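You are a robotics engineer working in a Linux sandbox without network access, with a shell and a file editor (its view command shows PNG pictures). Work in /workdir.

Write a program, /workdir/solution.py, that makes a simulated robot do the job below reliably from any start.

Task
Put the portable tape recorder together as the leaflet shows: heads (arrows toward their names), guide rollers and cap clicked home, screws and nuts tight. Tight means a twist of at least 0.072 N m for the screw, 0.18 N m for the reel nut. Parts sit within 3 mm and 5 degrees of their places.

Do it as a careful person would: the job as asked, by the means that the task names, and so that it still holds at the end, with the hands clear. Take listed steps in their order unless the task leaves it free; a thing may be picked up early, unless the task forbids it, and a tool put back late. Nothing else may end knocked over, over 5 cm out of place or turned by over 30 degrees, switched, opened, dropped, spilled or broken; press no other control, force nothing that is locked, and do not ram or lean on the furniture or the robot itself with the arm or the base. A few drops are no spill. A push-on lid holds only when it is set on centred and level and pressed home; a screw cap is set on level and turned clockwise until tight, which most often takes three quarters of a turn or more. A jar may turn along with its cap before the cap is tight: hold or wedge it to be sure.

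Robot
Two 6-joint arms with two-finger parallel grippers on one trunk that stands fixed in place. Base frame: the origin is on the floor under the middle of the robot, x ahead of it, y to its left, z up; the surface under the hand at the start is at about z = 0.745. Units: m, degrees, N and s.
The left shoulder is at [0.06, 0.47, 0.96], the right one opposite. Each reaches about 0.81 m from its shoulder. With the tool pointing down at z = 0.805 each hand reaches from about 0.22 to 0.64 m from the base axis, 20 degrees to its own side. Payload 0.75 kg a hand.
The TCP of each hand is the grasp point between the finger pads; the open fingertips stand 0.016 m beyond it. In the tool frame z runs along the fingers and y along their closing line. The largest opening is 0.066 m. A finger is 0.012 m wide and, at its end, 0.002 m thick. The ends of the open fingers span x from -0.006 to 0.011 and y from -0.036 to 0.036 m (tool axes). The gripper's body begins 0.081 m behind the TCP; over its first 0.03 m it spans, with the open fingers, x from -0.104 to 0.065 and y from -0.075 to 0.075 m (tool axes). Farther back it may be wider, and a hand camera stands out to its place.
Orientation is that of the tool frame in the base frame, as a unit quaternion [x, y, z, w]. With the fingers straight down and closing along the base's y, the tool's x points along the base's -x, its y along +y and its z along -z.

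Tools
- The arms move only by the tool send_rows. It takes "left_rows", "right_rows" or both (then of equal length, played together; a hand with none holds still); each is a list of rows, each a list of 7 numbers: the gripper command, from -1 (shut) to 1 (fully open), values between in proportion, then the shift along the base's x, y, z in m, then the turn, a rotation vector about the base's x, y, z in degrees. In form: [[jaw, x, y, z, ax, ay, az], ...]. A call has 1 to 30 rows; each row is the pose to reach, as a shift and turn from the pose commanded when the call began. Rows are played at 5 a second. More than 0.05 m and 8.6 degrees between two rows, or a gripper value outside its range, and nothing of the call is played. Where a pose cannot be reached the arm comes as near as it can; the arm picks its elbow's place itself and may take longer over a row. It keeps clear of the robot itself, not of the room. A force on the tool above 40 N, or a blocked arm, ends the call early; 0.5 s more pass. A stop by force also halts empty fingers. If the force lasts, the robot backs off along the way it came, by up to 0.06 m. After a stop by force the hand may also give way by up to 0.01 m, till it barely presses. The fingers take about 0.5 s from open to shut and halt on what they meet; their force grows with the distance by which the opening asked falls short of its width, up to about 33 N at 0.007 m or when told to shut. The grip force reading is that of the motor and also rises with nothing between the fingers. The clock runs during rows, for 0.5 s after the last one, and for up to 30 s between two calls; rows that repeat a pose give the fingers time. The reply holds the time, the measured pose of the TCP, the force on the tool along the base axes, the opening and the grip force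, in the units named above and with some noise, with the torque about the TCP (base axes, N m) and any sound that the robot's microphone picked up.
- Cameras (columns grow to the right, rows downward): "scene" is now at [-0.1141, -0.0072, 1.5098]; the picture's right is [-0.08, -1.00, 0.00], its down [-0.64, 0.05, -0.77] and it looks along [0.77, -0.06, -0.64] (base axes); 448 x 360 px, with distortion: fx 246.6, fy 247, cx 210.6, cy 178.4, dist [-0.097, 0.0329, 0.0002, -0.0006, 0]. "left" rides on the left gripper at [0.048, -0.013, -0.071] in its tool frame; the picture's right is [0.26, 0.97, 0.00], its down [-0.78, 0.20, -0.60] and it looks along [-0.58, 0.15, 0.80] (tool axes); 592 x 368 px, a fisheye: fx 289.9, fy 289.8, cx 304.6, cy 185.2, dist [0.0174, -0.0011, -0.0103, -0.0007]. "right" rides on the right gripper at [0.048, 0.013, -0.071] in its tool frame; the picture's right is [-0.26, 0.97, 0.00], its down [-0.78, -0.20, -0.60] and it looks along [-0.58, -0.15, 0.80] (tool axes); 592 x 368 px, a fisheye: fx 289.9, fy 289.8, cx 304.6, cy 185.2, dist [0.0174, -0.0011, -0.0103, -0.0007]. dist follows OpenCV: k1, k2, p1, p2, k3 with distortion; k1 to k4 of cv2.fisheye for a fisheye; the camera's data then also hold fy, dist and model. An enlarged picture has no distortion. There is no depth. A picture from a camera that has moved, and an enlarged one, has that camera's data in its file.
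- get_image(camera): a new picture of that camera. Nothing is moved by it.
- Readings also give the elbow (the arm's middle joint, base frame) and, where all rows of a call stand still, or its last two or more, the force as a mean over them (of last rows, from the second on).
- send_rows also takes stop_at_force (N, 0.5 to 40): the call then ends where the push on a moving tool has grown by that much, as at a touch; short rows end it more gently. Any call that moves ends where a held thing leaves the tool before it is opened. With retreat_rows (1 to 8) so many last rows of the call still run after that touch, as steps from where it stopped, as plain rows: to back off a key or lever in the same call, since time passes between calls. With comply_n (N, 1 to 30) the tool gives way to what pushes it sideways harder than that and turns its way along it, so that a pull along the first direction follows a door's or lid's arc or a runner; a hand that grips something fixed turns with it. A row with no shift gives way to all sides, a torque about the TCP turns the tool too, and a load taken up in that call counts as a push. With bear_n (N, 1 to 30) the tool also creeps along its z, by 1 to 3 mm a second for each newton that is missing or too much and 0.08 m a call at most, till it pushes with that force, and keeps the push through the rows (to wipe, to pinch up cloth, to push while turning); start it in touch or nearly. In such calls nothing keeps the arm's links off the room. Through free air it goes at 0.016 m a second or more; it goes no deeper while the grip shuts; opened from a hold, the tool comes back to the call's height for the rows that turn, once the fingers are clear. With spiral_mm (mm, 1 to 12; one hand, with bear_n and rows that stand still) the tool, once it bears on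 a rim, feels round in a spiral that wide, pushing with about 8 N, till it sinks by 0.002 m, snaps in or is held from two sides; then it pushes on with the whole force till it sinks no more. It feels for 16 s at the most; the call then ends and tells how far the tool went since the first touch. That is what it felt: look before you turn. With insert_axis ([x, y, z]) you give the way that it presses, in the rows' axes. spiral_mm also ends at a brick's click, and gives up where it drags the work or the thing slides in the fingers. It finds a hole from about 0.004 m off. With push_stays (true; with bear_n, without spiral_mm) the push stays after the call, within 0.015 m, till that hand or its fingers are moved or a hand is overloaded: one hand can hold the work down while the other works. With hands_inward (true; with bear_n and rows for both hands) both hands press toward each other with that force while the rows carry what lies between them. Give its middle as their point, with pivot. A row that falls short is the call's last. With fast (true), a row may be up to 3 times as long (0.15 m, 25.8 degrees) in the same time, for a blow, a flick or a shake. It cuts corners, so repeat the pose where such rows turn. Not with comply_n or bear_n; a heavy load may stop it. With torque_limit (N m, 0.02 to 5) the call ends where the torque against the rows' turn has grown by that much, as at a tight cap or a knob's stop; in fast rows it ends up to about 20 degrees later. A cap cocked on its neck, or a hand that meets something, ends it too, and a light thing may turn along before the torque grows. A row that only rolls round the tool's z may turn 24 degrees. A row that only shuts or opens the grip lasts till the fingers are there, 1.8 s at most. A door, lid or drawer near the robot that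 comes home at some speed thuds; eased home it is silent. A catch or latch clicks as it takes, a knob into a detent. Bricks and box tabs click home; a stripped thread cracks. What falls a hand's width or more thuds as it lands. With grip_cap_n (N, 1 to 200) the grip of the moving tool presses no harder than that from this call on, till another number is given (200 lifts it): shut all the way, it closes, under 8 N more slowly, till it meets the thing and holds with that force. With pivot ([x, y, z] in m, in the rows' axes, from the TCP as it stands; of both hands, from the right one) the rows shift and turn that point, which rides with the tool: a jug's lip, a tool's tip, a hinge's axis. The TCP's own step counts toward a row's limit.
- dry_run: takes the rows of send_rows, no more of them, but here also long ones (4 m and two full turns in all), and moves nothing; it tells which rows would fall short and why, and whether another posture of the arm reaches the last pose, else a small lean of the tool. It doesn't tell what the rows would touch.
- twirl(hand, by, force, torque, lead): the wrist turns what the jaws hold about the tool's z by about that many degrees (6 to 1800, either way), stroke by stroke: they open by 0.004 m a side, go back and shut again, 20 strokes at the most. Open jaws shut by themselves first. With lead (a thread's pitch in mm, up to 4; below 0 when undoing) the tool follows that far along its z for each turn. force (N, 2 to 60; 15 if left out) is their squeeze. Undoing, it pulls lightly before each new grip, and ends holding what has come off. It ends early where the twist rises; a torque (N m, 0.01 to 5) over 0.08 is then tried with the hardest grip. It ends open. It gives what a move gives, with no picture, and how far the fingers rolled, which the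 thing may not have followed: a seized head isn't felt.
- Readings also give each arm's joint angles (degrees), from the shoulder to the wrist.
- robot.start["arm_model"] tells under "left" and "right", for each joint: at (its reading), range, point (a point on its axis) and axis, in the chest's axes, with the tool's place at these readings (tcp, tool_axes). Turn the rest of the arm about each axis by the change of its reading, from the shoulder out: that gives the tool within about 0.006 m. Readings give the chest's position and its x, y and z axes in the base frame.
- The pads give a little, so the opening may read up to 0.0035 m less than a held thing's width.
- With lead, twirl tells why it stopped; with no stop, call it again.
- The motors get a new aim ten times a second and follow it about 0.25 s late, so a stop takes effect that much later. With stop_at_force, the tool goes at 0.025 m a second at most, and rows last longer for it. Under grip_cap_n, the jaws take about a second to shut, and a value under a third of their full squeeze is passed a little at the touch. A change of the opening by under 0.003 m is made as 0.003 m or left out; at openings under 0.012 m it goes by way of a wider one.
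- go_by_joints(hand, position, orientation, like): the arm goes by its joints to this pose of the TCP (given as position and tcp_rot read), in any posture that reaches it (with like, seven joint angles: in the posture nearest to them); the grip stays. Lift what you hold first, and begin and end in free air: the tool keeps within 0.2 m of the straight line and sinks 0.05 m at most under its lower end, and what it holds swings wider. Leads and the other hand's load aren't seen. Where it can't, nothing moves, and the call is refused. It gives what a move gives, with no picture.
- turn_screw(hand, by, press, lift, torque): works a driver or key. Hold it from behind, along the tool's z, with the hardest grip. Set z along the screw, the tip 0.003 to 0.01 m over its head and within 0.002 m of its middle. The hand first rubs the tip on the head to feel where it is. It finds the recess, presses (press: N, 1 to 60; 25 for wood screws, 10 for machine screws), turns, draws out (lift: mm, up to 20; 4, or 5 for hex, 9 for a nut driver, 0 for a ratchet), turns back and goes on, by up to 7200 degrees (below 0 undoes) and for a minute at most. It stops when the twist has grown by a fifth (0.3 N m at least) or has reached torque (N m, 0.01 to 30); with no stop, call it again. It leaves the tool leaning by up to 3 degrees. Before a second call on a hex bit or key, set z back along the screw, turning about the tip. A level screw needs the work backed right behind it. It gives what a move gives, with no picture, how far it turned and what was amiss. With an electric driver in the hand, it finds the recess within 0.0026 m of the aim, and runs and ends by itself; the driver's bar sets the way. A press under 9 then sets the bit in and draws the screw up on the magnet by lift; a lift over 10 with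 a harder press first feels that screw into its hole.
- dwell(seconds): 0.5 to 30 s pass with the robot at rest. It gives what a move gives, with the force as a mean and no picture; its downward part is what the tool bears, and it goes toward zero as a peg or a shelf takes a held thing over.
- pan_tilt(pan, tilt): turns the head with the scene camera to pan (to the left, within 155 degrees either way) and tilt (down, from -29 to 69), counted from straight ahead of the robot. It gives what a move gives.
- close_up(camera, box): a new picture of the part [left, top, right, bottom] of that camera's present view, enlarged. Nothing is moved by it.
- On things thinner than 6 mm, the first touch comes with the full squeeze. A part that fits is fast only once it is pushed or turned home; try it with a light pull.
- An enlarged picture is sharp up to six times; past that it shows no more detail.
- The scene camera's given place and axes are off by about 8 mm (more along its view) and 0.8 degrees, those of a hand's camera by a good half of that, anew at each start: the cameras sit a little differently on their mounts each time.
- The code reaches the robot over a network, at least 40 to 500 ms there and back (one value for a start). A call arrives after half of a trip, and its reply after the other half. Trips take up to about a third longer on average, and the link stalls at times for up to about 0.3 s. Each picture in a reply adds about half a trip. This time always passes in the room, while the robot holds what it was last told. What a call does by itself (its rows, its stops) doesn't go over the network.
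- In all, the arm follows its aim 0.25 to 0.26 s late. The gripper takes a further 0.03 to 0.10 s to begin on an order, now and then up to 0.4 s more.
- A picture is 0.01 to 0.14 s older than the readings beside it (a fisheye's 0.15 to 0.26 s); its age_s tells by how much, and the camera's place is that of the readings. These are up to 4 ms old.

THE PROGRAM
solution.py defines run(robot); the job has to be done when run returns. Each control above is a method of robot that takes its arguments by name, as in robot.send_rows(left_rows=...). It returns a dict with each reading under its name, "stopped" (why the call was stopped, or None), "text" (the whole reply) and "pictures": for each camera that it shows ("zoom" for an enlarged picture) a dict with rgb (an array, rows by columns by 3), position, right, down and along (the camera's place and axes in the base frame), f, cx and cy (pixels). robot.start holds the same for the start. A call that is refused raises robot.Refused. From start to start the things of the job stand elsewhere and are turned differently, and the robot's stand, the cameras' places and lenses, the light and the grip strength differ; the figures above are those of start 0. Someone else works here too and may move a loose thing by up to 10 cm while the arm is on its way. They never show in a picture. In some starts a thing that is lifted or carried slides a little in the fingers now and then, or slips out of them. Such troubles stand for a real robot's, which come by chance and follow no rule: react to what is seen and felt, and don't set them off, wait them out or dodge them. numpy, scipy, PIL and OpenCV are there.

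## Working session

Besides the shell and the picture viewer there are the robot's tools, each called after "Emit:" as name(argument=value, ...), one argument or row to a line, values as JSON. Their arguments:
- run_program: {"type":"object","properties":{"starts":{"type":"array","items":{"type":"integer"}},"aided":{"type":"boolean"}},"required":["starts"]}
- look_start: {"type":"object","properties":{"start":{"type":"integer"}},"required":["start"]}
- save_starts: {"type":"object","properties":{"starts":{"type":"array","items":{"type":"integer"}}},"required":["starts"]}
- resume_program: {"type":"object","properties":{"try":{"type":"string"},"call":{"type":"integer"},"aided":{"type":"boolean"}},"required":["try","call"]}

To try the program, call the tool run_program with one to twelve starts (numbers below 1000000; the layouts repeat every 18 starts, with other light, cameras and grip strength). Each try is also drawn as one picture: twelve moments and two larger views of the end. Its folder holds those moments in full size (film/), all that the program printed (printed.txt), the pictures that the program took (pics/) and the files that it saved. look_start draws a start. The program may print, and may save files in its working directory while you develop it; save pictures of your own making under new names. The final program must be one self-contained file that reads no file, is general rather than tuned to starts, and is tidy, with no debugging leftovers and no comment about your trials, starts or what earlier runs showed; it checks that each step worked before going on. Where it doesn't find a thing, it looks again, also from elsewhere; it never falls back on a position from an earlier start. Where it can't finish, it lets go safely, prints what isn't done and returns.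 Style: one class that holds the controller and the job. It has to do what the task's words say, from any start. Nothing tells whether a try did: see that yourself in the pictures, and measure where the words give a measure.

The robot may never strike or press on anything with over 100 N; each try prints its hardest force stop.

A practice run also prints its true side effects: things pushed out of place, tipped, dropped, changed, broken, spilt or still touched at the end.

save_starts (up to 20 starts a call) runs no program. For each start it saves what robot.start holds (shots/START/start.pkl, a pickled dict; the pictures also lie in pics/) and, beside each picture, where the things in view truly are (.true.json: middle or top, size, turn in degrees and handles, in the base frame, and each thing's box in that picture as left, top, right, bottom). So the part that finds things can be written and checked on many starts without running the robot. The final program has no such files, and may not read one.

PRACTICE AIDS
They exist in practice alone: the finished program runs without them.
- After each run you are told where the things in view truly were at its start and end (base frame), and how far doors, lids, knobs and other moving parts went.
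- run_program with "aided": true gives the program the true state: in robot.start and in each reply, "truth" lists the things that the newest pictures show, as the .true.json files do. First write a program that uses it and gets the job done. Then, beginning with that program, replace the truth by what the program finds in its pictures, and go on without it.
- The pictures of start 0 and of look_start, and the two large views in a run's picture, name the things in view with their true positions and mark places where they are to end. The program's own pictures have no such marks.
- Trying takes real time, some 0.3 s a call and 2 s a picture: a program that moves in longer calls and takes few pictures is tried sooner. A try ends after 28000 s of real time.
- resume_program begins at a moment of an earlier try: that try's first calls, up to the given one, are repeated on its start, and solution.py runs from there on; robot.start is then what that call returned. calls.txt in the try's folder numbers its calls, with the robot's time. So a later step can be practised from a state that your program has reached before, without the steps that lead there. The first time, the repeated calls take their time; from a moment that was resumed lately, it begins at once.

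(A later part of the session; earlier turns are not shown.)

View /workdir/dev/m.png

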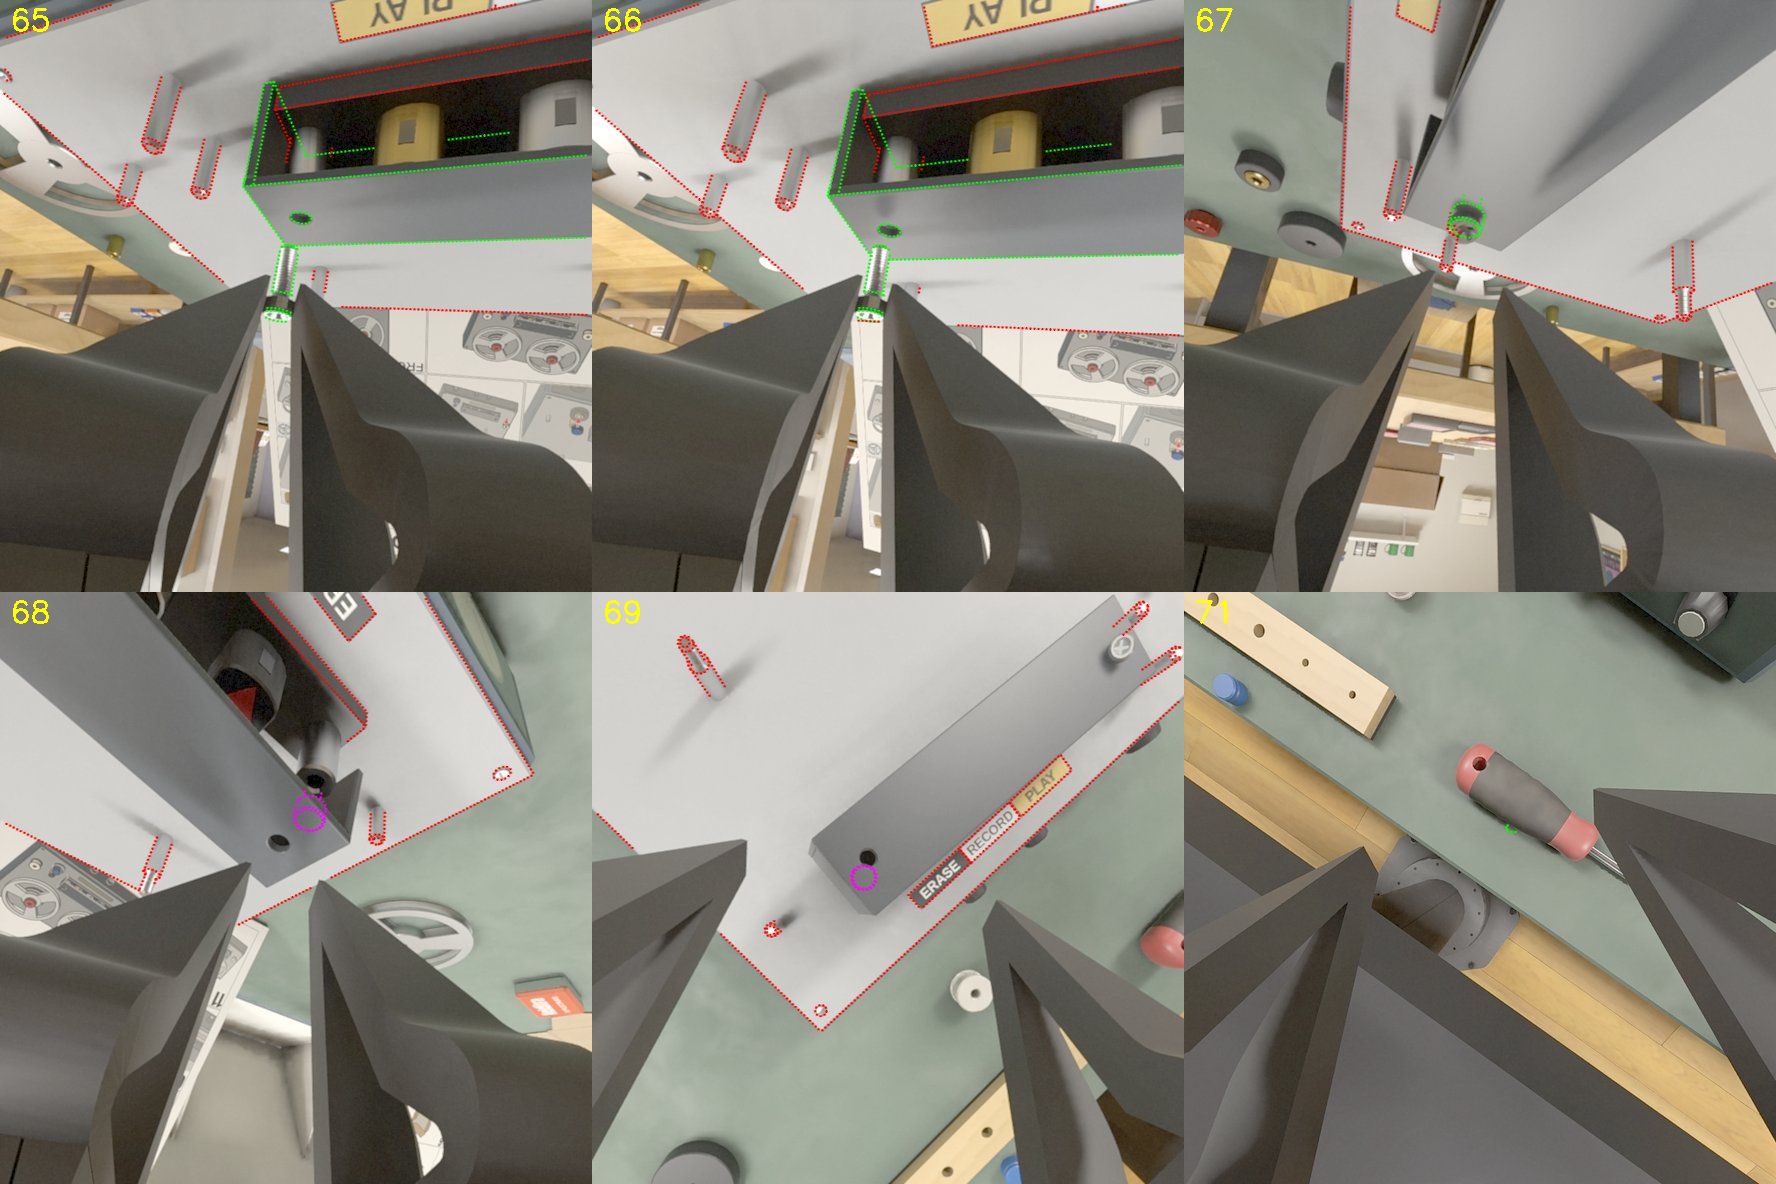

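```bash
cd /workdir; cat > dev/t_ease.py <<'E'
import sys,glob,re
for f in sorted(glob.glob('/workdir/runs/%s*/log.txt'%sys.argv[1])):
    on=False;out=''
    for l in open(f):
        if '##' in l: continue
        if '=====' in l:
            if out: print(out)
            on='screw' in l and 'insert' in l;out=''
        if not on: continue
        w=l.split()
        if 'TAKE' in l and 'last True' in l: out+='\n%s %s %s lean %s tilts %s|'%(f.split('start')[1][:3],w[0],w[3],w[5],l.split('tilts')[1].split('cpu')[0]);last=True
        if not out: continue
        if w[1]=='second': out+=' 2nd %s'%w[2]
        if w[1]=='held': out+=' H'+l.split('held')[1].split('grip at')[0].strip()+' '+re.sub(r'\s+',' ',l.split('grip at')[1].split('slid')[0].strip())+'r'+re.sub(r'\s+',' ',l.split('] [')[-1].split(']')[0]).split()[1]
        if 'MEASURE head cover' in l: out+=' C'+re.sub(r'\s+',' ',l[l.index('['):l.index(']')+1])
        if w[1]=='creep':
            p=l.split('|')[1];v=[float(x) for x in p[p.index('[')+1:p.index(']')].split()];F=p.split('F')[1].replace('[',' ').replace(']',' ').split()
            out+=('\n     ' if not out.endswith(')') else ' ')+'(%s: %.1f %.1f %.1f F%s)'%(w[3],*v,F[2][:-1])
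        if 'MEASURE screw' in l: out+='\n      => '+l.split('screw')[1].split('truth')[0].strip()
        if 'MISHAP' in l or '!!' in l: out+='\n   '+l.strip()[:110]
    if out: print(out)
E
python3 dev/t_ease.py 031 | grep -v '^$'
```

```text
180 534 left lean 40 tilts  41 40 | 2nd 0.48 H0.66 [ 1.3 0. 12.8]r1.5 C[ 0.3 -0.4 -0.2] H0.68 [ 1.1 -0. 12.8]r-0.3 C[ 0.4 -0.4 -0.2]
     (4: 1.1 -0.2 16.2 F1) (4: 1.5 0.8 16.0 F6) (4: 1.4 1.6 16.0 F8) (3: 0.1 0.4 16.0 F6) (0: 0.1 0.4 16.0 F6) (0: 0.1 0.4 16.0 F6) H0.66 [ 0.9 -0. 13.6]r2.7 C[ 0.3 -0.4 -0.2] H0.65 [ 0.8 -0. 13.7]r0.3 C[ 0.4 -0.3 -0.4]
     (2: 0.5 -0.6 14.0 F1) (0: 0.5 -0.6 14.0 F1) (1: 0.2 0.3 13.9 F1) (4: 1.0 0.6 12.8 F4) (2: 0.5 0.2 12.7 F5) (2: 0.8 0.5 12.7 F8) H0.76 [ 0.3 -0. 14.8]r1.3 C[ 0.5 0.1 -0. ] H0.72 [ 0.2 -0. 14.9]r0.2 C[ 0.4 -0.1 -0.1]
     (4: 0.6 0.4 16.5 F1) (4: 1.2 0.3 12.3 F-1) (1: 1.1 -0.1 12.3 F-1) (4: 0.5 -0.4 11.3 F0) (2: -0.1 -1.3 7.6 F1) (2: 0.5 -0.5 5.1 F3)
      => True 0.54 [ 0.1 -0.   4. ] yaw -0.24 tilt 1.09
180 716 right lean 40 tilts  41 40 | 2nd 0.52 H0.77 [-0.8 0. 14.8]r6.2 C[ 0.4 1.7 -0.9] H0.82 [-0.9 0. 14.9]r0.2 C[ 0.4 0.4 -0.1]
     (1: 0.5 -0.3 15.6 F2) (3: 0.3 -0.3 13.1 F2) (2: -0.4 -0.1 12.4 F1) (2: 0.0 0.2 11.3 F3) (2: 0.2 -0.2 6.5 F1) (1: -0.3 0.4 5.1 F3)
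      => True 0.57 [ 0.  -0.   3.6] yaw 0.25 tilt 0.16
181 563 left lean 40 tilts  41 40 | 2nd 0.71 H0.63 [ 1.8 -0.1 13.8]r0.5 C[0.1 1. 0.3] H0.62 [ 1.8 -0.2 13.9]r0.3 C[0.1 0.9 0.5]
     (1: 0.0 1.7 15.6 F1) (4: 1.2 3.3 15.5 F4) (4: -1.1 0.2 14.1 F-1) (4: -0.9 -1.3 6.9 F-3) (2: 0.7 -0.1 7.4 F2) (2: 0.7 0.3 6.5 F3)
      => True 0.67 [ 0.  -0.3  4.4] yaw -0.25 tilt 1.14
181 658 left lean 40 tilts  41 40 | 2nd 0.52 H0.66 [ 0.9 0.1 13.4]r2.5 C[ 0.3 0.9 -0.2] H0.67 [ 0.8 0.1 13.6]r0.3 C[ 0.4 1.1 -0.4]
     (2: 0.6 0.7 15.6 F1) (1: 0.4 1.0 13.2 F2) (4: -0.8 -1.9 10.6 F0) (4: 0.2 -0.4 9.0 F-2) (2: 0.9 1.2 8.5 F1) (2: 0.1 0.4 5.6 F-1)
      => True 0.68 [-0.   0.1  4.3] yaw 0.06 tilt 0.14
182 509 left lean 40 tilts  41 40 | 2nd 0.45 H0.73 [-0.6 -0.2 13.8]r2.6 C[-1.8 2.5 -1.4] H0.79 [-0.6 -0.2 13.8]r0.5 C[-1.5 1.9 -1.1]
     (4: -2.2 1.3 12.8 F-0) (3: -0.6 2.4 13.1 F1) (4: -0.4 -1.0 13.2 F-1) (4: -0.5 0.1 10.3 F1) (2: 0.0 -0.1 6.4 F0)
      => True 0.52 [ 0.1 -0.1  3.9] yaw -0.56 tilt 0.47
182 601 right lean -45 tilts  36 45 | 2nd 0.62 H0.64 [ 3.8 0.2 13.8]r-1.4 C[ 0.7 0.6 -0.3] H0.52 0.70 [ 2.9 0.1 15. ]r-5.3 C[0.4 0.7 0.1]
     (4: 1.0 0.1 15.1 F1) (4: -0.2 1.7 14.6 F4) (4: 0.1 1.7 14.8 F7) (4: 0.7 0.2 14.7 F7) (2: 0.8 0.2 14.6 F8) (2: 0.6 0.2 14.6 F8) H0.65 [ 2.9 -0.1 14.8]r-0.5 C[ 0.1 -0.2 -0.3] H0.65 [ 2.8 -0.2 14.9]r-0.3 C[1. 0.2 1.1]
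     (3: 0.7 0.4 15.3 F-0) (4: 0.6 0.5 14.9 F2) (4: 0.6 0.6 15.0 F5) (4: 0.2 0.8 14.8 F8) (2: 0.3 0.2 14.8 F7) (0: 0.3 0.2 14.8 F7) H0.65 [ 2.6 -0.2 15.3]r-0.4 C[ 0.7 -0.5 0.1] H0.70 [ 2.6 -0.2 15.3]r0.2 C[ 0.7 -0.4 0.6]
     (3: 1.8 -0.3 14.2 F1) (0: 1.8 -0.3 14.2 F1) (4: 0.8 -0.4 12.5 F1) (4: -0.0 0.9 11.3 F4) (2: 0.3 0.3 11.1 F5) (2: 0.2 0.5 11.1 F7) H0.65 [ 2.8 -0.1 16.3]r-2.3 C[-0.5 -0.5 0.1] H0.68 [ 2.2 -0.2 16. ]r0.3 C[-0.3 -0.5 0.5]
     (4: -0.8 1.9 15.2 F0) (4: 1.2 -0.2 11.7 F2) (1: 0.1 0.8 13.4 F2) (4: 1.4 1.5 9.1 F1) (2: 1.1 2.0 8.3 F2) (2: 0.8 1.1 5.1 F2)
      => True 0.73 [-0.1 -0.1  2.8] yaw 0.06 tilt 0.58
184 1216 right lean 45 tilts  36 45 | 2nd 0.53 H0.64 [ 2.3 0.1 14.7]r0.7 C[0.7 0.1 1.8] H0.71 [ 1.6 0. 14.4]r0.6 C[1.3 0.4 0.8]
     (1: 0.4 0.5 15.8 F-2) (4: -0.1 0.6 13.7 F-2) (4: -0.2 0.5 14.9 F-2) (3: -0.3 -0.2 11.7 F1) (1: -0.0 -0.4 8.9 F2) (2: -0.1 -0.4 6.9 F2) (2: -0.3 -0.4 4.9 F3)
      => True 0.58 [-0.1 -0.1  4.5] yaw -0.04 tilt 0.31
184 1296 left lean 50 tilts  31 50 | 2nd 0.53 H0.65 [ 1.9 0.1 13.3]r2.3 C[ 0.2 -0.9 -0.2] H0.66 [ 1.9 -0. 13.2]r0.5 C[ 0.2 -0.9 -0.3]
     (4: -0.0 0.3 14.2 F2) (0: -0.0 0.3 14.2 F2) (0: -0.0 0.3 14.2 F2) (4: -0.6 0.3 8.7 F-1) (2: -1.1 -0.2 8.8 F-0) (2: -0.4 -0.3 5.0 F-0)
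      => True 0.53 [0.  0.  3.6] yaw -0.03 tilt 0.43
187 542 left lean -60 tilts  21 60 | 2nd 0.48 H0.68 [ 1.8 -0.2 13. ]r-1.6 C[-0.2 1.1 -0.1] H0.65 [ 1.8 -0.2 13.1]r-0.3 C[-0.1 1. -0.2]
     (4: -0.7 0.8 14.6 F1) (4: 0.1 0.5 11.8 F3) (4: 0.4 -0.1 13.6 F-2) (4: -0.6 0.8 11.4 F3) (2: -0.4 -0.8 7.9 F3) (2: -0.8 -0.1 4.6 F4)
      => True 0.81 [-0.   0.2  2.8] yaw 0.14 tilt 1.01
187 602 right lean 50 tilts  31 50 | 2nd 0.39 H0.60 [ 1.7 -0.5 13.3]r0.1 C[-0.2 -0.7 0.5] H0.53 0.65 [ 0.7 -0.7 16.2]r3.9 C[-0.3 -0.8 0.4]
     (2: -0.1 0.8 15.3 F2) (4: -0.8 1.5 15.1 F5) (4: 0.8 -1.1 11.1 F1) (3: 0.1 0.1 10.5 F2) (2: 0.3 0.4 7.5 F1) (2: 0.2 0.0 5.1 F4)
      => True 0.65 [0.  0.1 4.1] yaw 0.08 tilt 0.45
189 561 left lean 40 tilts  41 40 | 2nd 0.54 H0.66 [ 0.4 -0. 13.1]r2.4 C[ 0.8 0.5 -0.9] H0.74 [ 0.4 -0. 13.2]r0.1 C[ 0.7 0.3 -0.9]
     (4: 1.0 1.2 15.7 F2) (3: 0.1 -0.1 12.9 F1) (0: 0.1 -0.1 12.9 F1) (3: -0.3 0.0 9.5 F2) (1: -0.5 -0.3 7.2 F3) (1: -0.2 -0.2 5.5 F3)
      => True 0.61 [-0.  -0.3  4.3] yaw 0.57 tilt 2.18
189 620 right lean -55 tilts  26 55 | 2nd 0.46 H0.64 [ 2.4 -0.1 15.1]r-0.5 C[-0.2 0.3 -1. ] H0.71 [ 2.2 -0.1 15.2]r-0.6 C[-0.1 0. -1. ]
     (4: 1.0 0.1 14.0 F1) (4: 0.5 -1.4 11.4 F-2) (4: -0.1 -0.3 13.2 F-2) (2: -0.1 0.4 10.2 F-2) (2: -0.4 -0.5 9.6 F-2) (2: -0.2 -0.1 7.0 F-3) (2: 0.3 0.2 5.3 F-2)
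      => True 0.71 [ 0.  -0.   2.9] yaw -0.12 tilt 0.12
190 814 left lean 40 tilts  41 40 | 2nd 0.62 H0.78 [ 1. -0.2 14.6]r-0.3 C[-1.2 -0.3 -0.8] H0.80 [ 0.9 -0.1 14.6]r0.2 C[-1.3 -0.3 -0.8]
     (1: -0.9 -0.4 15.7 F1) (3: -0.5 0.1 13.9 F2) (1: -0.3 -0.2 12.2 F1) (4: -0.3 1.0 9.5 F2) (2: 0.0 -0.3 7.8 F2) (2: 0.1 0.1 6.1 F2)
      => True 0.59 [0.  0.  3.7] yaw -0.08 tilt 0.42
190 878 left lean -60 tilts  21 60 | 2nd 0.56 H0.78 [ 2.6 -0.1 13. ]r-0.4 C[-0.2 -0.2 -0.6] H0.56 [ 2.4 -0.2 13.1]r-0.1 C[-0.1 -0.2 -0.5]
     (4: 0.7 -0.3 13.4 F1) (4: 0.0 -0.1 12.8 F2) (0: 0.0 -0.1 12.8 F2) (4: -0.6 -1.2 9.5 F1) (1: 0.5 0.0 8.4 F1) (1: 0.1 -0.3 7.1 F1) (2: 0.2 -0.6 5.4 F3)
      => True 0.84 [ 0.1 -0.2  4.1] yaw -0.07 tilt 0.88
192 601 right lean 40 tilts  41 40 | 2nd 0.55 H0.70 [ 0.8 0.4 14. ]r2.7 C[-1. 3. -1.4] H0.63 [ 0.8 0.5 14.1]r0.3 C[-0.8 2.4 -1.2]
     (4: -1.7 3.3 19.5 F1) (4: -0.6 3.0 15.3 F7) (4: 0.4 0.3 11.3 F2) (1: 0.1 0.3 11.4 F1) (2: -0.1 0.3 11.5 F3) (2: -0.1 0.2 11.3 F4) H0.82 [ 0.4 0.4 14.6]r-1.6 C[-0.7 1.1 -1. ] H0.80 [ 0.4 0.3 14.7]r0.1 C[-0.9 1.2 -1.1]
     (4: -1.4 -0.1 15.4 F2) (1: -0.1 0.4 12.5 F1) (0: -0.1 0.4 12.5 F1) (1: 0.0 -0.2 10.2 F1) (1: 0.1 -0.3 8.1 F1) (1: -0.2 -0.5 5.5 F0)
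      => True 0.59 [-0.   0.   3.6] yaw 0.08 tilt 0.7
192 721 right lean -40 tilts  41 40 | 2nd 0.39 H0.52 0.56 [ 2.9 0.3 13.4]r-8.1 C[0.3 0.8 0.4] H0.54 0.74 [ 3.4 0.6 14.7]r6.7 C[0.6 0.4 1.1]
     (4: 0.0 1.8 16.0 F4) (4: -0.4 2.3 15.9 F6) (4: -0.0 -2.5 9.3 F0) (4: -0.0 -0.5 9.4 F-1) (2: 0.7 0.5 6.5 F1)
      => True 0.82 [-0.1 -0.   4.3] yaw 0.05 tilt 0.18
194 663 left lean -40 tilts  41 40 | 2nd 0.62
   692 MISHAP screw: the screw is not between the fingers
194 699 left lean 45 tilts  36 45 | 2nd 0.47 H0.69 [ 1. -0.2 14.1]r1.2 C[ 1.6 1.3 -0.8] H0.70 [ 1.1 -0.2 14.1]r0.2 C[ 1.7 1.2 -0.7]
     (2: 1.3 0.9 15.9 F3) (4: 1.1 1.4 15.9 F7) (4: -0.7 -0.2 15.4 F7) (4: -0.4 0.2 15.4 F7) (0: -0.4 0.2 15.4 F7) (0: -0.4 0.2 15.4 F7) H0.73 [ 0.9 -0.2 15. ]r-1.6 C[ 1.6 1.1 -0.9] H0.72 [ 0.8 -0.2 15.2]r0. C[ 1.6 0.9 -0.6]
     (4: 1.7 0.5 15.4 F4) (4: 1.1 1.0 15.2 F6) (4: -0.7 0.3 12.2 F4) (3: -0.4 0.1 12.0 F7) (0: -0.4 0.1 12.0 F7) (0: -0.4 0.1 12.0 F7) H0.76 [ 0.2 -0.2 15.5]r-1.6 C[ 1.6 1. -0.6] H0.81 [ 0.2 -0.1 15.6]r-0.4 C[ 1.7 1. -0.5]
     (1: 1.5 1.1 15.5 F1) (4: 1.4 0.5 12.3 F1) (4: 1.3 0.2 13.0 F-2) (4: 1.4 0.5 12.2 F4) (2: 1.4 0.9 12.1 F7) (2: 1.6 0.7 12.2 F7) H0.83 [ 0.1 -0.1 16. ]r0.4 C[ 1.9 0.6 -0.3] H0.82 [ 0. -0.1 16. ]r0.1 C[ 2. 1. -0.8]
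     (4: 1.1 3.3 15.8 F1) (4: 1.7 1.6 12.3 F2) (4: 0.1 1.0 13.3 F-2) (4: 0.8 -0.1 9.9 F1) (2: -0.3 0.4 6.4 F0)
      => True 0.65 [-0.  -0.3  3.6] yaw -0.11 tilt 1.17
194 895 left lean -60 tilts  21 60 | 2nd 0.39 H0.53 0.61 [ 2. 0.3 15.1]r-0.
194 939 left lean 40 tilts  41 40 | 2nd 0.41 H0.52 0.65 [-0.4 -0.2 15.5]r3.9 C[ 0.7 1.4 -0.9] H0.74 [-0.4 0.2 15.5]r0.1 C[ 0.9 1.9 -1.1]
     (4: 0.2 3.1 15.7 F6) (4: -0.2 2.4 15.7 F7) (4: -1.0 -3.5 10.9 F1) (4: -0.4 -0.9 7.4 F-2) (2: 0.5 0.9 8.9 F1) (2: 0.3 1.0 6.2 F1)
      => True 0.62 [-0.   0.   3.7] yaw 0.03 tilt 0.51
196 616 right lean -60 tilts  21 60 | 2nd 0.51 H0.61 [ 0.5 0.4 13.7]r-0.4 C[-0. 0.2 0.2] H0.62 [ 0.2 0.6 13.8]r-0.2 C[0.2 0.2 0.2]
     (3: 0.5 0.8 13.7 F0) (0: 0.5 0.8 13.7 F0) (4: -0.2 0.5 13.3 F1) (3: -0.0 0.4 12.0 F7) (0: -0.0 0.4 12.0 F7) (0: -0.0 0.4 12.0 F7) H0.69 [-0.5 0.6 13.8]r-2.3 C[-0.2 0. 0.3] H0.68 [-0.4 0.6 13.8]r-0.1 C[0.1 0.2 0.5]
     (3: 0.1 0.1 15.6 F3) (2: 0.0 -0.0 13.2 F2) (0: 0.0 -0.0 13.2 F2) (4: -0.4 0.4 12.3 F5) (1: -0.2 0.5 11.9 F7) (0: -0.2 0.5 11.9 F7) H0.75 [-0.6 0.6 14.2]r-1.4 C[-0.2 0.1 0.7] H0.70 [-0.6 0.6 14.2]r-0.1 C[-0.1 0.1 0.8]
     (1: 0.6 0.4 14.4 F2) (4: 2.0 1.0 12.7 F2) (2: 0.7 0.2 12.5 F2) (2: 0.5 0.3 11.6 F2) (2: 0.1 0.3 10.9 F4) (2: 1.8 -0.2 4.9 F2)
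      => True 0.76 [-0.  -0.   3.2] yaw 0.14 tilt 0.17
196 720 right lean -50 tilts  31 50 | 2nd 0.45 H0.76 [ 3. 0.2 14.1]r-0.5 C[-0.6 0. 0.5] H0.68 [ 2.9 0.2 14.1]r-0.2 C[-0.5 -0.1 0.4]
     (3: -0.0 0.9 15.4 F1) (3: -0.1 1.0 13.1 F1) (2: 0.0 0.2 13.5 F0) (4: -0.3 0.2 9.6 F0) (2: -0.4 0.5 8.1 F1) (2: 0.3 0.0 6.9 F1) (1: 0.1 -0.2 5.1 F2)
      => True 0.77 [-0.1  0.   3. ] yaw 0.26 tilt 0.54
197 555 left lean 50 tilts  31 50 | 2nd 0.45 H0.61 [ 3.4 0.3 12.8]r-0.3
197 594 left lean 40 tilts  41 40 | 2nd 0.47 H0.57 [ 0.6 -0.1 13. ]r-1.1 C[-0.2 0.4 -0.8] H0.63 [ 0.6 -0. 13.1]r-0.1 C[ 0.2 0.3 -0.9]
     (4: -0.2 1.0 15.6 F4) (4: -0.1 0.7 15.5 F4) (4: 0.4 1.0 15.5 F6) (4: -0.4 0.6 15.3 F10) (2: 0.0 0.8 15.4 F11) (2: 0.1 0.9 15.4 F11) H0.54 0.55 [-1.2 -0. 15.5]r8.8 C[-0.1 0.4 -1.1] H0.78 [-1.3 0.1 15.6]r-0.3 C[ 0.5 0.2 -0.9]
     (4: -0.6 -0.3 12.6 F1) (1: 0.5 0.1 12.3 F1) (3: -0.1 0.0 14.2 F1) (1: 0.4 -0.2 10.9 F1) (1: 0.6 -0.2 9.3 F1) (2: 0.1 -0.8 5.9 F1)
   674   !! stopped in row 2 (left hand): the held thing left the tool; the commanded pose is now the measured on
      => False 0.41 [ 0.6 -2.3 10.1] yaw 111.94 tilt 0.57
   678 MISHAP screw: the screw does not show on its place
      => True 0.68 [-0.7  0.8 11.3] yaw 0.1 tilt 5.47
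197 740 left lean 40 tilts  41 40 | 2nd 0.55 H0.71 [ 0.8 -0. 13.7]r-1.8 C[ 0.5 2. -1.2] H0.72 [ 0.7 -0.1 13.8]r-0.3 C[ 0.5 2. -1.3]
     (4: 0.6 2.9 15.6 F2) (4: 0.4 2.5 15.5 F6) (4: -0.5 1.9 15.4 F6) (4: -0.0 -1.4 7.0 F-1) (2: 1.5 0.8 7.0 F1) (2: 1.2 0.8 4.9 F0)
      => True 0.49 [ 0.2 -0.8  5.6] yaw 0.02 tilt 3.99
```

```bash
cd /workdir; cat dev/calls.py; python3 dev/calls.py 031_start197 626 647; echo; python3 dev/calls.py 031_start197 662 677; echo;  python3 dev/calls.py 031_start197 772 797
```

```text
from dbg import *
C=pickle.load(open('/workdir/runs/'+sys.argv[1]+'/calls.pkl','rb'));a,b=map(float,sys.argv[2:4])
for c in C:
    if a<=c['t']<=b:
        h=c['hand'];print('%.0f'%c['t'],c['caller'][0][:6],c['n'],'q',np.degrees(c['q']).round(1),'lag',np.degrees(c['aim']-c['q']).round(1),'p',(tool_at(h,c['q'])[:3,3]*1e3).round(1),np.round(c['F']),c['stopped'] or '')
628 nudge 1 q [-55.6  47.2  57.6  37.   74.7 -93.9] lag [ 0.2 -0.6 -0.7  0.4  0.  -0.2] p [473.3  71.4 881.1] [-1.  1.  1.] 
629 nudge 1 q [-55.6  47.5  57.6  37.3  74.7 -93.9] lag [ 0.2 -0.6 -0.7  0.6 -0.1 -0.3] p [473.8  72.  878.7] [-2.  2.  1.] 
629 nudge 1 q [-55.6  47.5  57.6  37.5  74.3 -94.1] lag [ 0.2 -0.4 -0.6  0.4  0.2 -0.4] p [475.   70.6 878.8] [1. 1. 1.] 
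630 nudge 1 q [-55.6  47.8  57.6  37.5  74.5 -94.5] lag [ 0.2 -0.3 -0.7  0.   0.3 -0.2] p [474.3  71.8 876.2] [-2.  2.  3.] 
631 nudge 1 q [-55.6  47.8  57.6  37.5  74.6 -94.5] lag [ 0.2 -0.3 -0.7 -0.1  0.1 -0.2] p [474.3  72.  876.2] [-4.  4.  4.] 
632 nudge 1 q [-55.6  47.8  57.6  37.5  74.6 -94.5] lag [ 0.2 -0.3 -0.6 -0.2 -0.  -0.2] p [474.3  72.  876.3] [-4.  5.  4.] 
633 nudge 1 q [-55.6  47.9  57.4  37.5  74.7 -94.7] lag [ 0.2 -0.2 -0.5 -0.3 -0.3 -0. ] p [474.5  71.8 876.1] [-3.  4.  6.] 
634 nudge 1 q [-55.6  47.9  57.4  37.5  74.7 -94.7] lag [ 0.2 -0.2 -0.5 -0.5  0.   0.3] p [474.6  71.8 876.1] [-3.  4.  6.] 
634 nudge 1 q [-55.6  47.9  57.4  37.5  74.6 -94.7] lag [ 0.2 -0.2 -0.6 -0.7  0.1  0.4] p [474.6  71.7 876.2] [-2.  2.  6.] 
635 nudge 1 q [-55.6  48.   57.1  37.1  75.  -94.2] lag [ 0.1 -0.3 -0.3 -0.4 -0.2  0. ] p [474.2  71.9 876.3] [-4.  7.  4.] 
636 nudge 1 q [-55.5  48.   57.1  37.1  74.9 -94.2] lag [ 0.1 -0.1 -0.3 -0.6 -0.3 -0.2] p [474.4  71.7 876.3] [-3.  5.  7.] 
637 nudge 1 q [-55.4  48.   56.9  36.7  74.9 -94.2] lag [-0.  -0.1 -0.2 -0.4 -0.  -0.2] p [474.6  71.5 876.4] [-3.  7.  6.] 
638 nudge 1 q [-55.4  48.   56.9  36.7  74.9 -94.2] lag [-0.  -0.1 -0.2 -0.5  0.2  0. ] p [474.6  71.6 876.3] [-3.  5.  6.] 
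639 nudge 1 q [-55.4  48.   56.8  36.6  75.  -94.2] lag [-0.  -0.1 -0.1 -0.6  0.3  0.1] p [474.5  71.5 876.4] [-4.  5.  6.] 
640 nudge 1 q [-55.4  48.   56.8  36.6  75.3 -94.1] lag [-0.  -0.2 -0.1 -0.7  0.2  0.2] p [474.1  72.2 876.3] [-2.  4.  5.] 
640 nudge 1 q [-55.4  48.   56.8  36.6  75.3 -94.1] lag [-0.   0.2 -0.1 -0.7 -0.3 -0.1] p [474.2  72.2 876.3] [-4.  5.  9.] 
641 nudge 1 q [-55.4  48.   56.8  36.6  75.3 -94.1] lag [-0.   0.2 -0.1 -0.9 -0.3  0.1] p [474.2  72.2 876.2] [-4.  6. 10.] 
642 nudge 1 q [-55.4  48.   56.8  36.6  75.3 -94.1] lag [-0.   0.2 -0.2 -1.  -0.3  0.2] p [474.2  72.2 876.2] [-3.  6. 10.] 
643 nudge 1 q [-55.4  48.4  56.   36.4  75.9 -93.8] lag [-0.1 -0.2  0.6 -0.9 -0.9 -0. ] p [474.5  71.8 876.2] [-5.  7. 10.] 
644 nudge 1 q [-55.4  48.4  56.   36.4  75.8 -93.8] lag [-0.1 -0.2  0.6 -1.  -0.7 -0. ] p [474.6  71.7 876.2] [-2.  2. 11.] 
645 nudge 1 q [-55.4  48.4  56.   36.4  75.8 -93.8] lag [-0.1 -0.2  0.6 -1.1 -0.6  0. ] p [474.6  71.6 876.3] [-1.  0. 10.] 
646 nudge 1 q [-55.4  48.4  56.   36.4  75.8 -93.8] lag [-0.1 -0.2  0.5 -1.2 -0.5  0. ] p [474.6  71.6 876.3] [-1.  1. 11.] 
646 follow 1 q [-55.4  48.4  55.8  36.2  76.4 -93.3] lag [ 0.1 -2.4 -0.8  0.5  0.1 -0.2] p [473.9  72.4 877.4] [-0.  0. -3.] 

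663 nudge 1 q [ -58.8   48.3   60.7   47.5   74.9 -102. ] lag [-0.2 -0.6 -0.5  0.6 -0.  -0.4] p [469.1  69.8 876.8] [-2.  4.  0.] 
664 nudge 1 q [ -58.8   48.5   60.6   47.5   74.6 -102.4] lag [-0.2 -0.5 -0.5  0.7  0.2 -0.1] p [469.4  68.8 875.7] [-1.  1.  2.] 
664 nudge 1 q [ -58.8   49.    60.7   47.8   75.2 -102.4] lag [-0.2 -0.8 -0.5  0.5 -0.   0.1] p [468.5  71.3 871.6] [-3.  6.  2.] 
665 nudge 1 q [ -58.8   49.    60.7   47.8   75.2 -102.4] lag [-0.2 -0.8 -0.9  0.2  0.1  0.2] p [468.6  71.  871.5] [-5.  6.  1.] 
666 nudge 1 q [ -58.8   49.    60.6   47.8   74.9 -102.4] lag [-0.2 -0.8 -1.   0.2  0.  -0. ] p [468.9  70.1 871.2] [-3.  6.  1.] 
667 nudge 1 q [ -58.8   49.    60.4   47.6   74.9 -102.4] lag [-0.2 -0.8 -0.9  0.3  0.4 -0.1] p [469.   69.5 871.6] [-4.  6. -0.] 
668 nudge 1 q [ -58.8   49.    60.3   47.6   75.2 -102.4] lag [-0.2 -0.8 -0.8  0.3  0.4 -0.1] p [469.   70.  872.3] [-3.  6.  1.] 
669 nudge 1 q [ -58.8   49.1   60.1   47.6   75.5 -102.4] lag [-0.2 -0.8 -0.7  0.3  0.1 -0.1] p [468.9  70.5 873.1] [-3.  7.  1.] 
670 nudge 1 q [ -58.8   49.4   60.    47.6   75.4 -102.4] lag [-0.2 -0.9 -0.6  0.3 -0.2 -0.2] p [468.7  70.  869.8] [-4.  7.  1.] 
670 nudge 1 q [ -58.8   49.6   60.    47.6   75.3 -102.4] lag [-0.2 -0.8 -0.6  0.5 -0.1 -0.4] p [468.7  69.8 868.3] [-3.  6.  1.] 
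671 nudge 1 q [ -58.8   49.8   60.    47.5   75.1 -102.6] lag [ 0.3 -1.  -0.6 -0.  -0.2 -0.2] p [468.8  69.6 866.3] [-3.  4. -0.] 
672 nudge 1 q [ -58.7   49.8   60.    46.9   75.2 -102.6] lag [ 0.3 -1.  -0.6  0.3  0.  -0.2] p [468.5  70.4 865. ] [-2.  3.  1.] 
674 follow 8 q [ -58.6   43.7   71.3   50.3   64.9 -100.9] lag [  8.  -16.1  27.9  16.6 -41.7  13.3] p [465.8  72.9 867.6] [ 2. -2. -0.] stopped in row 2 (left hand): the held thing left the tool; the commanded pose is now the measured one
675 follow 1 q [ -58.6   43.6   71.3   50.3   64.8 -100.9] lag [ 0.2 -2.2 -0.1  0.5  0.  -0.2] p [466.   72.5 869.4] [ 3. -5. -2.] 
676 grip 0 q [ -58.5   43.3   71.4   50.3   64.7 -100.9] lag [ 0.1 -2.  -0.2  0.5  0.2 -0.2] p [466.2  72.3 870.8] [ 5. -8. -2.] 

773 nudge 1 q [-55.2  46.3  59.1  18.4  41.  -32.4] lag [ 0.1 -0.7 -0.9  0.1 -0.2  0.1] p [470.7 -48.3 884.9] [-3.  6.  0.] 
774 nudge 1 q [-55.2  46.5  59.   18.2  40.6 -32.4] lag [ 0.2 -0.7 -0.8  0.1 -0.2 -0.2] p [470.6 -49.9 883.7] [-4.  6.  0.] 
775 nudge 1 q [-55.2  46.5  59.   18.3  40.9 -32.5] lag [ 0.2 -0.8 -0.8  0.4 -0.2 -0.1] p [470.5 -48.8 882.3] [-5.  6.  1.] 
776 nudge 1 q [-55.2  47.   58.4  18.3  41.1 -32.5] lag [ 0.2 -1.  -0.2  0.4 -0.8 -0.2] p [471.4 -49.7 880.8] [-6.  8. -0.] 
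776 nudge 1 q [-55.2  47.1  58.3  18.3  40.9 -32.4] lag [ 0.2 -1.  -0.1  0.1 -0.3 -0.2] p [471.7 -50.6 881. ] [-1.  0.  0.] 
777 nudge 1 q [-55.2  47.1  58.3  18.1  41.  -32.5] lag [ 0.2 -1.  -0.1  0.2  0.  -0.2] p [471.2 -50.4 880.6] [ 1. -3.  2.] 
778 nudge 1 q [-55.2  47.   58.4  18.4  41.2 -32.5] lag [ 0.2 -1.  -0.2  0.2  0.2 -0.2] p [471.7 -49.6 880.7] [ 2. -2.  2.] 
779 nudge 1 q [-55.2  47.   58.4  18.5  41.1 -32.8] lag [ 0.2 -0.8 -0.2 -0.3  0.3  0.1] p [471.7 -49.6 880.7] [ 3. -6.  5.] 
780 nudge 1 q [-55.1  47.   58.3  18.   41.4 -32.3] lag [ 0.1 -0.7 -0.1 -0.   0.1 -0.1] p [471.5 -49.3 880.8] [-0. -1.  4.] 
781 nudge 1 q [-55.1  47.   58.3  18.   41.4 -32.3] lag [ 0.1 -0.5 -0.1 -0.1 -0.1 -0. ] p [471.5 -49.3 880.8] [-2.  4.  4.] 
781 nudge 1 q [-55.1  47.   58.3  17.9  41.4 -32.3] lag [ 0.1 -0.3 -0.1 -0.2 -0.1  0. ] p [471.5 -49.3 880.7] [-2.  2.  6.] 
782 nudge 1 q [-55.2  47.   58.2  18.   41.5 -32.3] lag [-0.4 -0.3 -0.1  0.2  0.4 -0.3] p [471.2 -49.2 880.7] [-2.  2.  5.] 
783 nudge 1 q [-55.3  47.   58.2  18.5  41.8 -32.7] lag [-0.4 -0.2 -0.1 -0.1  0.4 -0. ] p [470.6 -48.9 880.6] [ 1. -0.  4.] 
784 nudge 1 q [-55.3  47.1  58.2  18.6  41.8 -32.8] lag [-0.6 -0.  -0.1 -0.2  0.5 -0.1] p [470.7 -48.8 880.5] [0. 1. 7.] 
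785 nudge 1 q [-55.3  47.1  58.1  18.7  41.9 -33. ] lag [-0.7 -0.1 -0.1 -0.2  0.6 -0. ] p [470.7 -48.7 880.6] [1. 3. 6.] 
786 nudge 1 q [-55.7  47.7  58.1  18.4  42.9 -33.1] lag [-0.5 -0.7 -0.1  0.1 -0.2 -0.2] p [465.6 -48.  871.9] [-1.  3.  1.] 
786 nudge 1 q [-55.8  47.8  58.2  19.   42.4 -33.3] lag [-0.4 -0.7 -0.4  0.3 -0.4 -0.4] p [466.1 -48.9 871.4] [-2.  4.  2.] 
787 nudge 1 q [-55.9  47.8  58.2  19.8  42.5 -33.9] lag [-0.3 -0.8 -0.9  0.2 -0.5 -0.3] p [466.3 -48.8 871.4] [-4.  8.  1.] 
788 nudge 1 q [-55.7  47.9  58.   19.2  42.2 -34. ] lag [-0.  -1.8 -0.7  0.4 -0.8 -0.4] p [467.6 -49.4 872.1] [ 1. -2. -1.] 
789 nudge 1 q [-55.6  47.8  58.3  19.4  41.2 -34.1] lag [ 0.  -1.8 -0.1  0.6 -0.8 -0.4] p [469.2 -50.5 872.3] [ 4. -4.  1.] 
790 nudge 1 q [-55.6  47.8  58.5  19.5  40.9 -34.1] lag [ 0.1 -1.8  0.2  0.6 -0.8 -0.5] p [469.6 -50.6 872.2] [ 4. -4.  1.] 
791 nudge 1 q [-55.6  47.8  59.   19.7  40.2 -34.1] lag [ 0.1 -1.9  0.2  0.4 -0.4 -0.6] p [469.5 -50.2 869.9] [ 3. -5.  2.] 
792 nudge 1 q [-55.6  47.6  59.4  19.9  39.7 -34.1] lag [ 0.1 -2.   0.2  0.2 -0.1 -0.7] p [469.4 -50.1 869.9] [ 6. -8.  0.] 
794 follow 8 q [-44.7  51.   52.8 -30.3  48.7  53. ] lag [ 0.3 -0.1 -0.2 -0.3 -0.   0.7] p [475.2 -47.8 873. ] [-5.  5.  5.] 
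795 follow 1 q [-44.7  51.2  52.4 -30.1  49.1  53.2] lag [ 0.2 -0.9 -0.4 -0.1 -0.6 -0.1] p [475.2 -47.8 873.2] [-8.  7.  0.] 
796 grip 0 q [-44.7  51.1  52.  -30.2  48.9  53.3] lag [ 0.2 -0.9 -0.   0.  -0.4 -0.2] p [476.8 -49.5 876.7] [-2.  2.  6.] 
```

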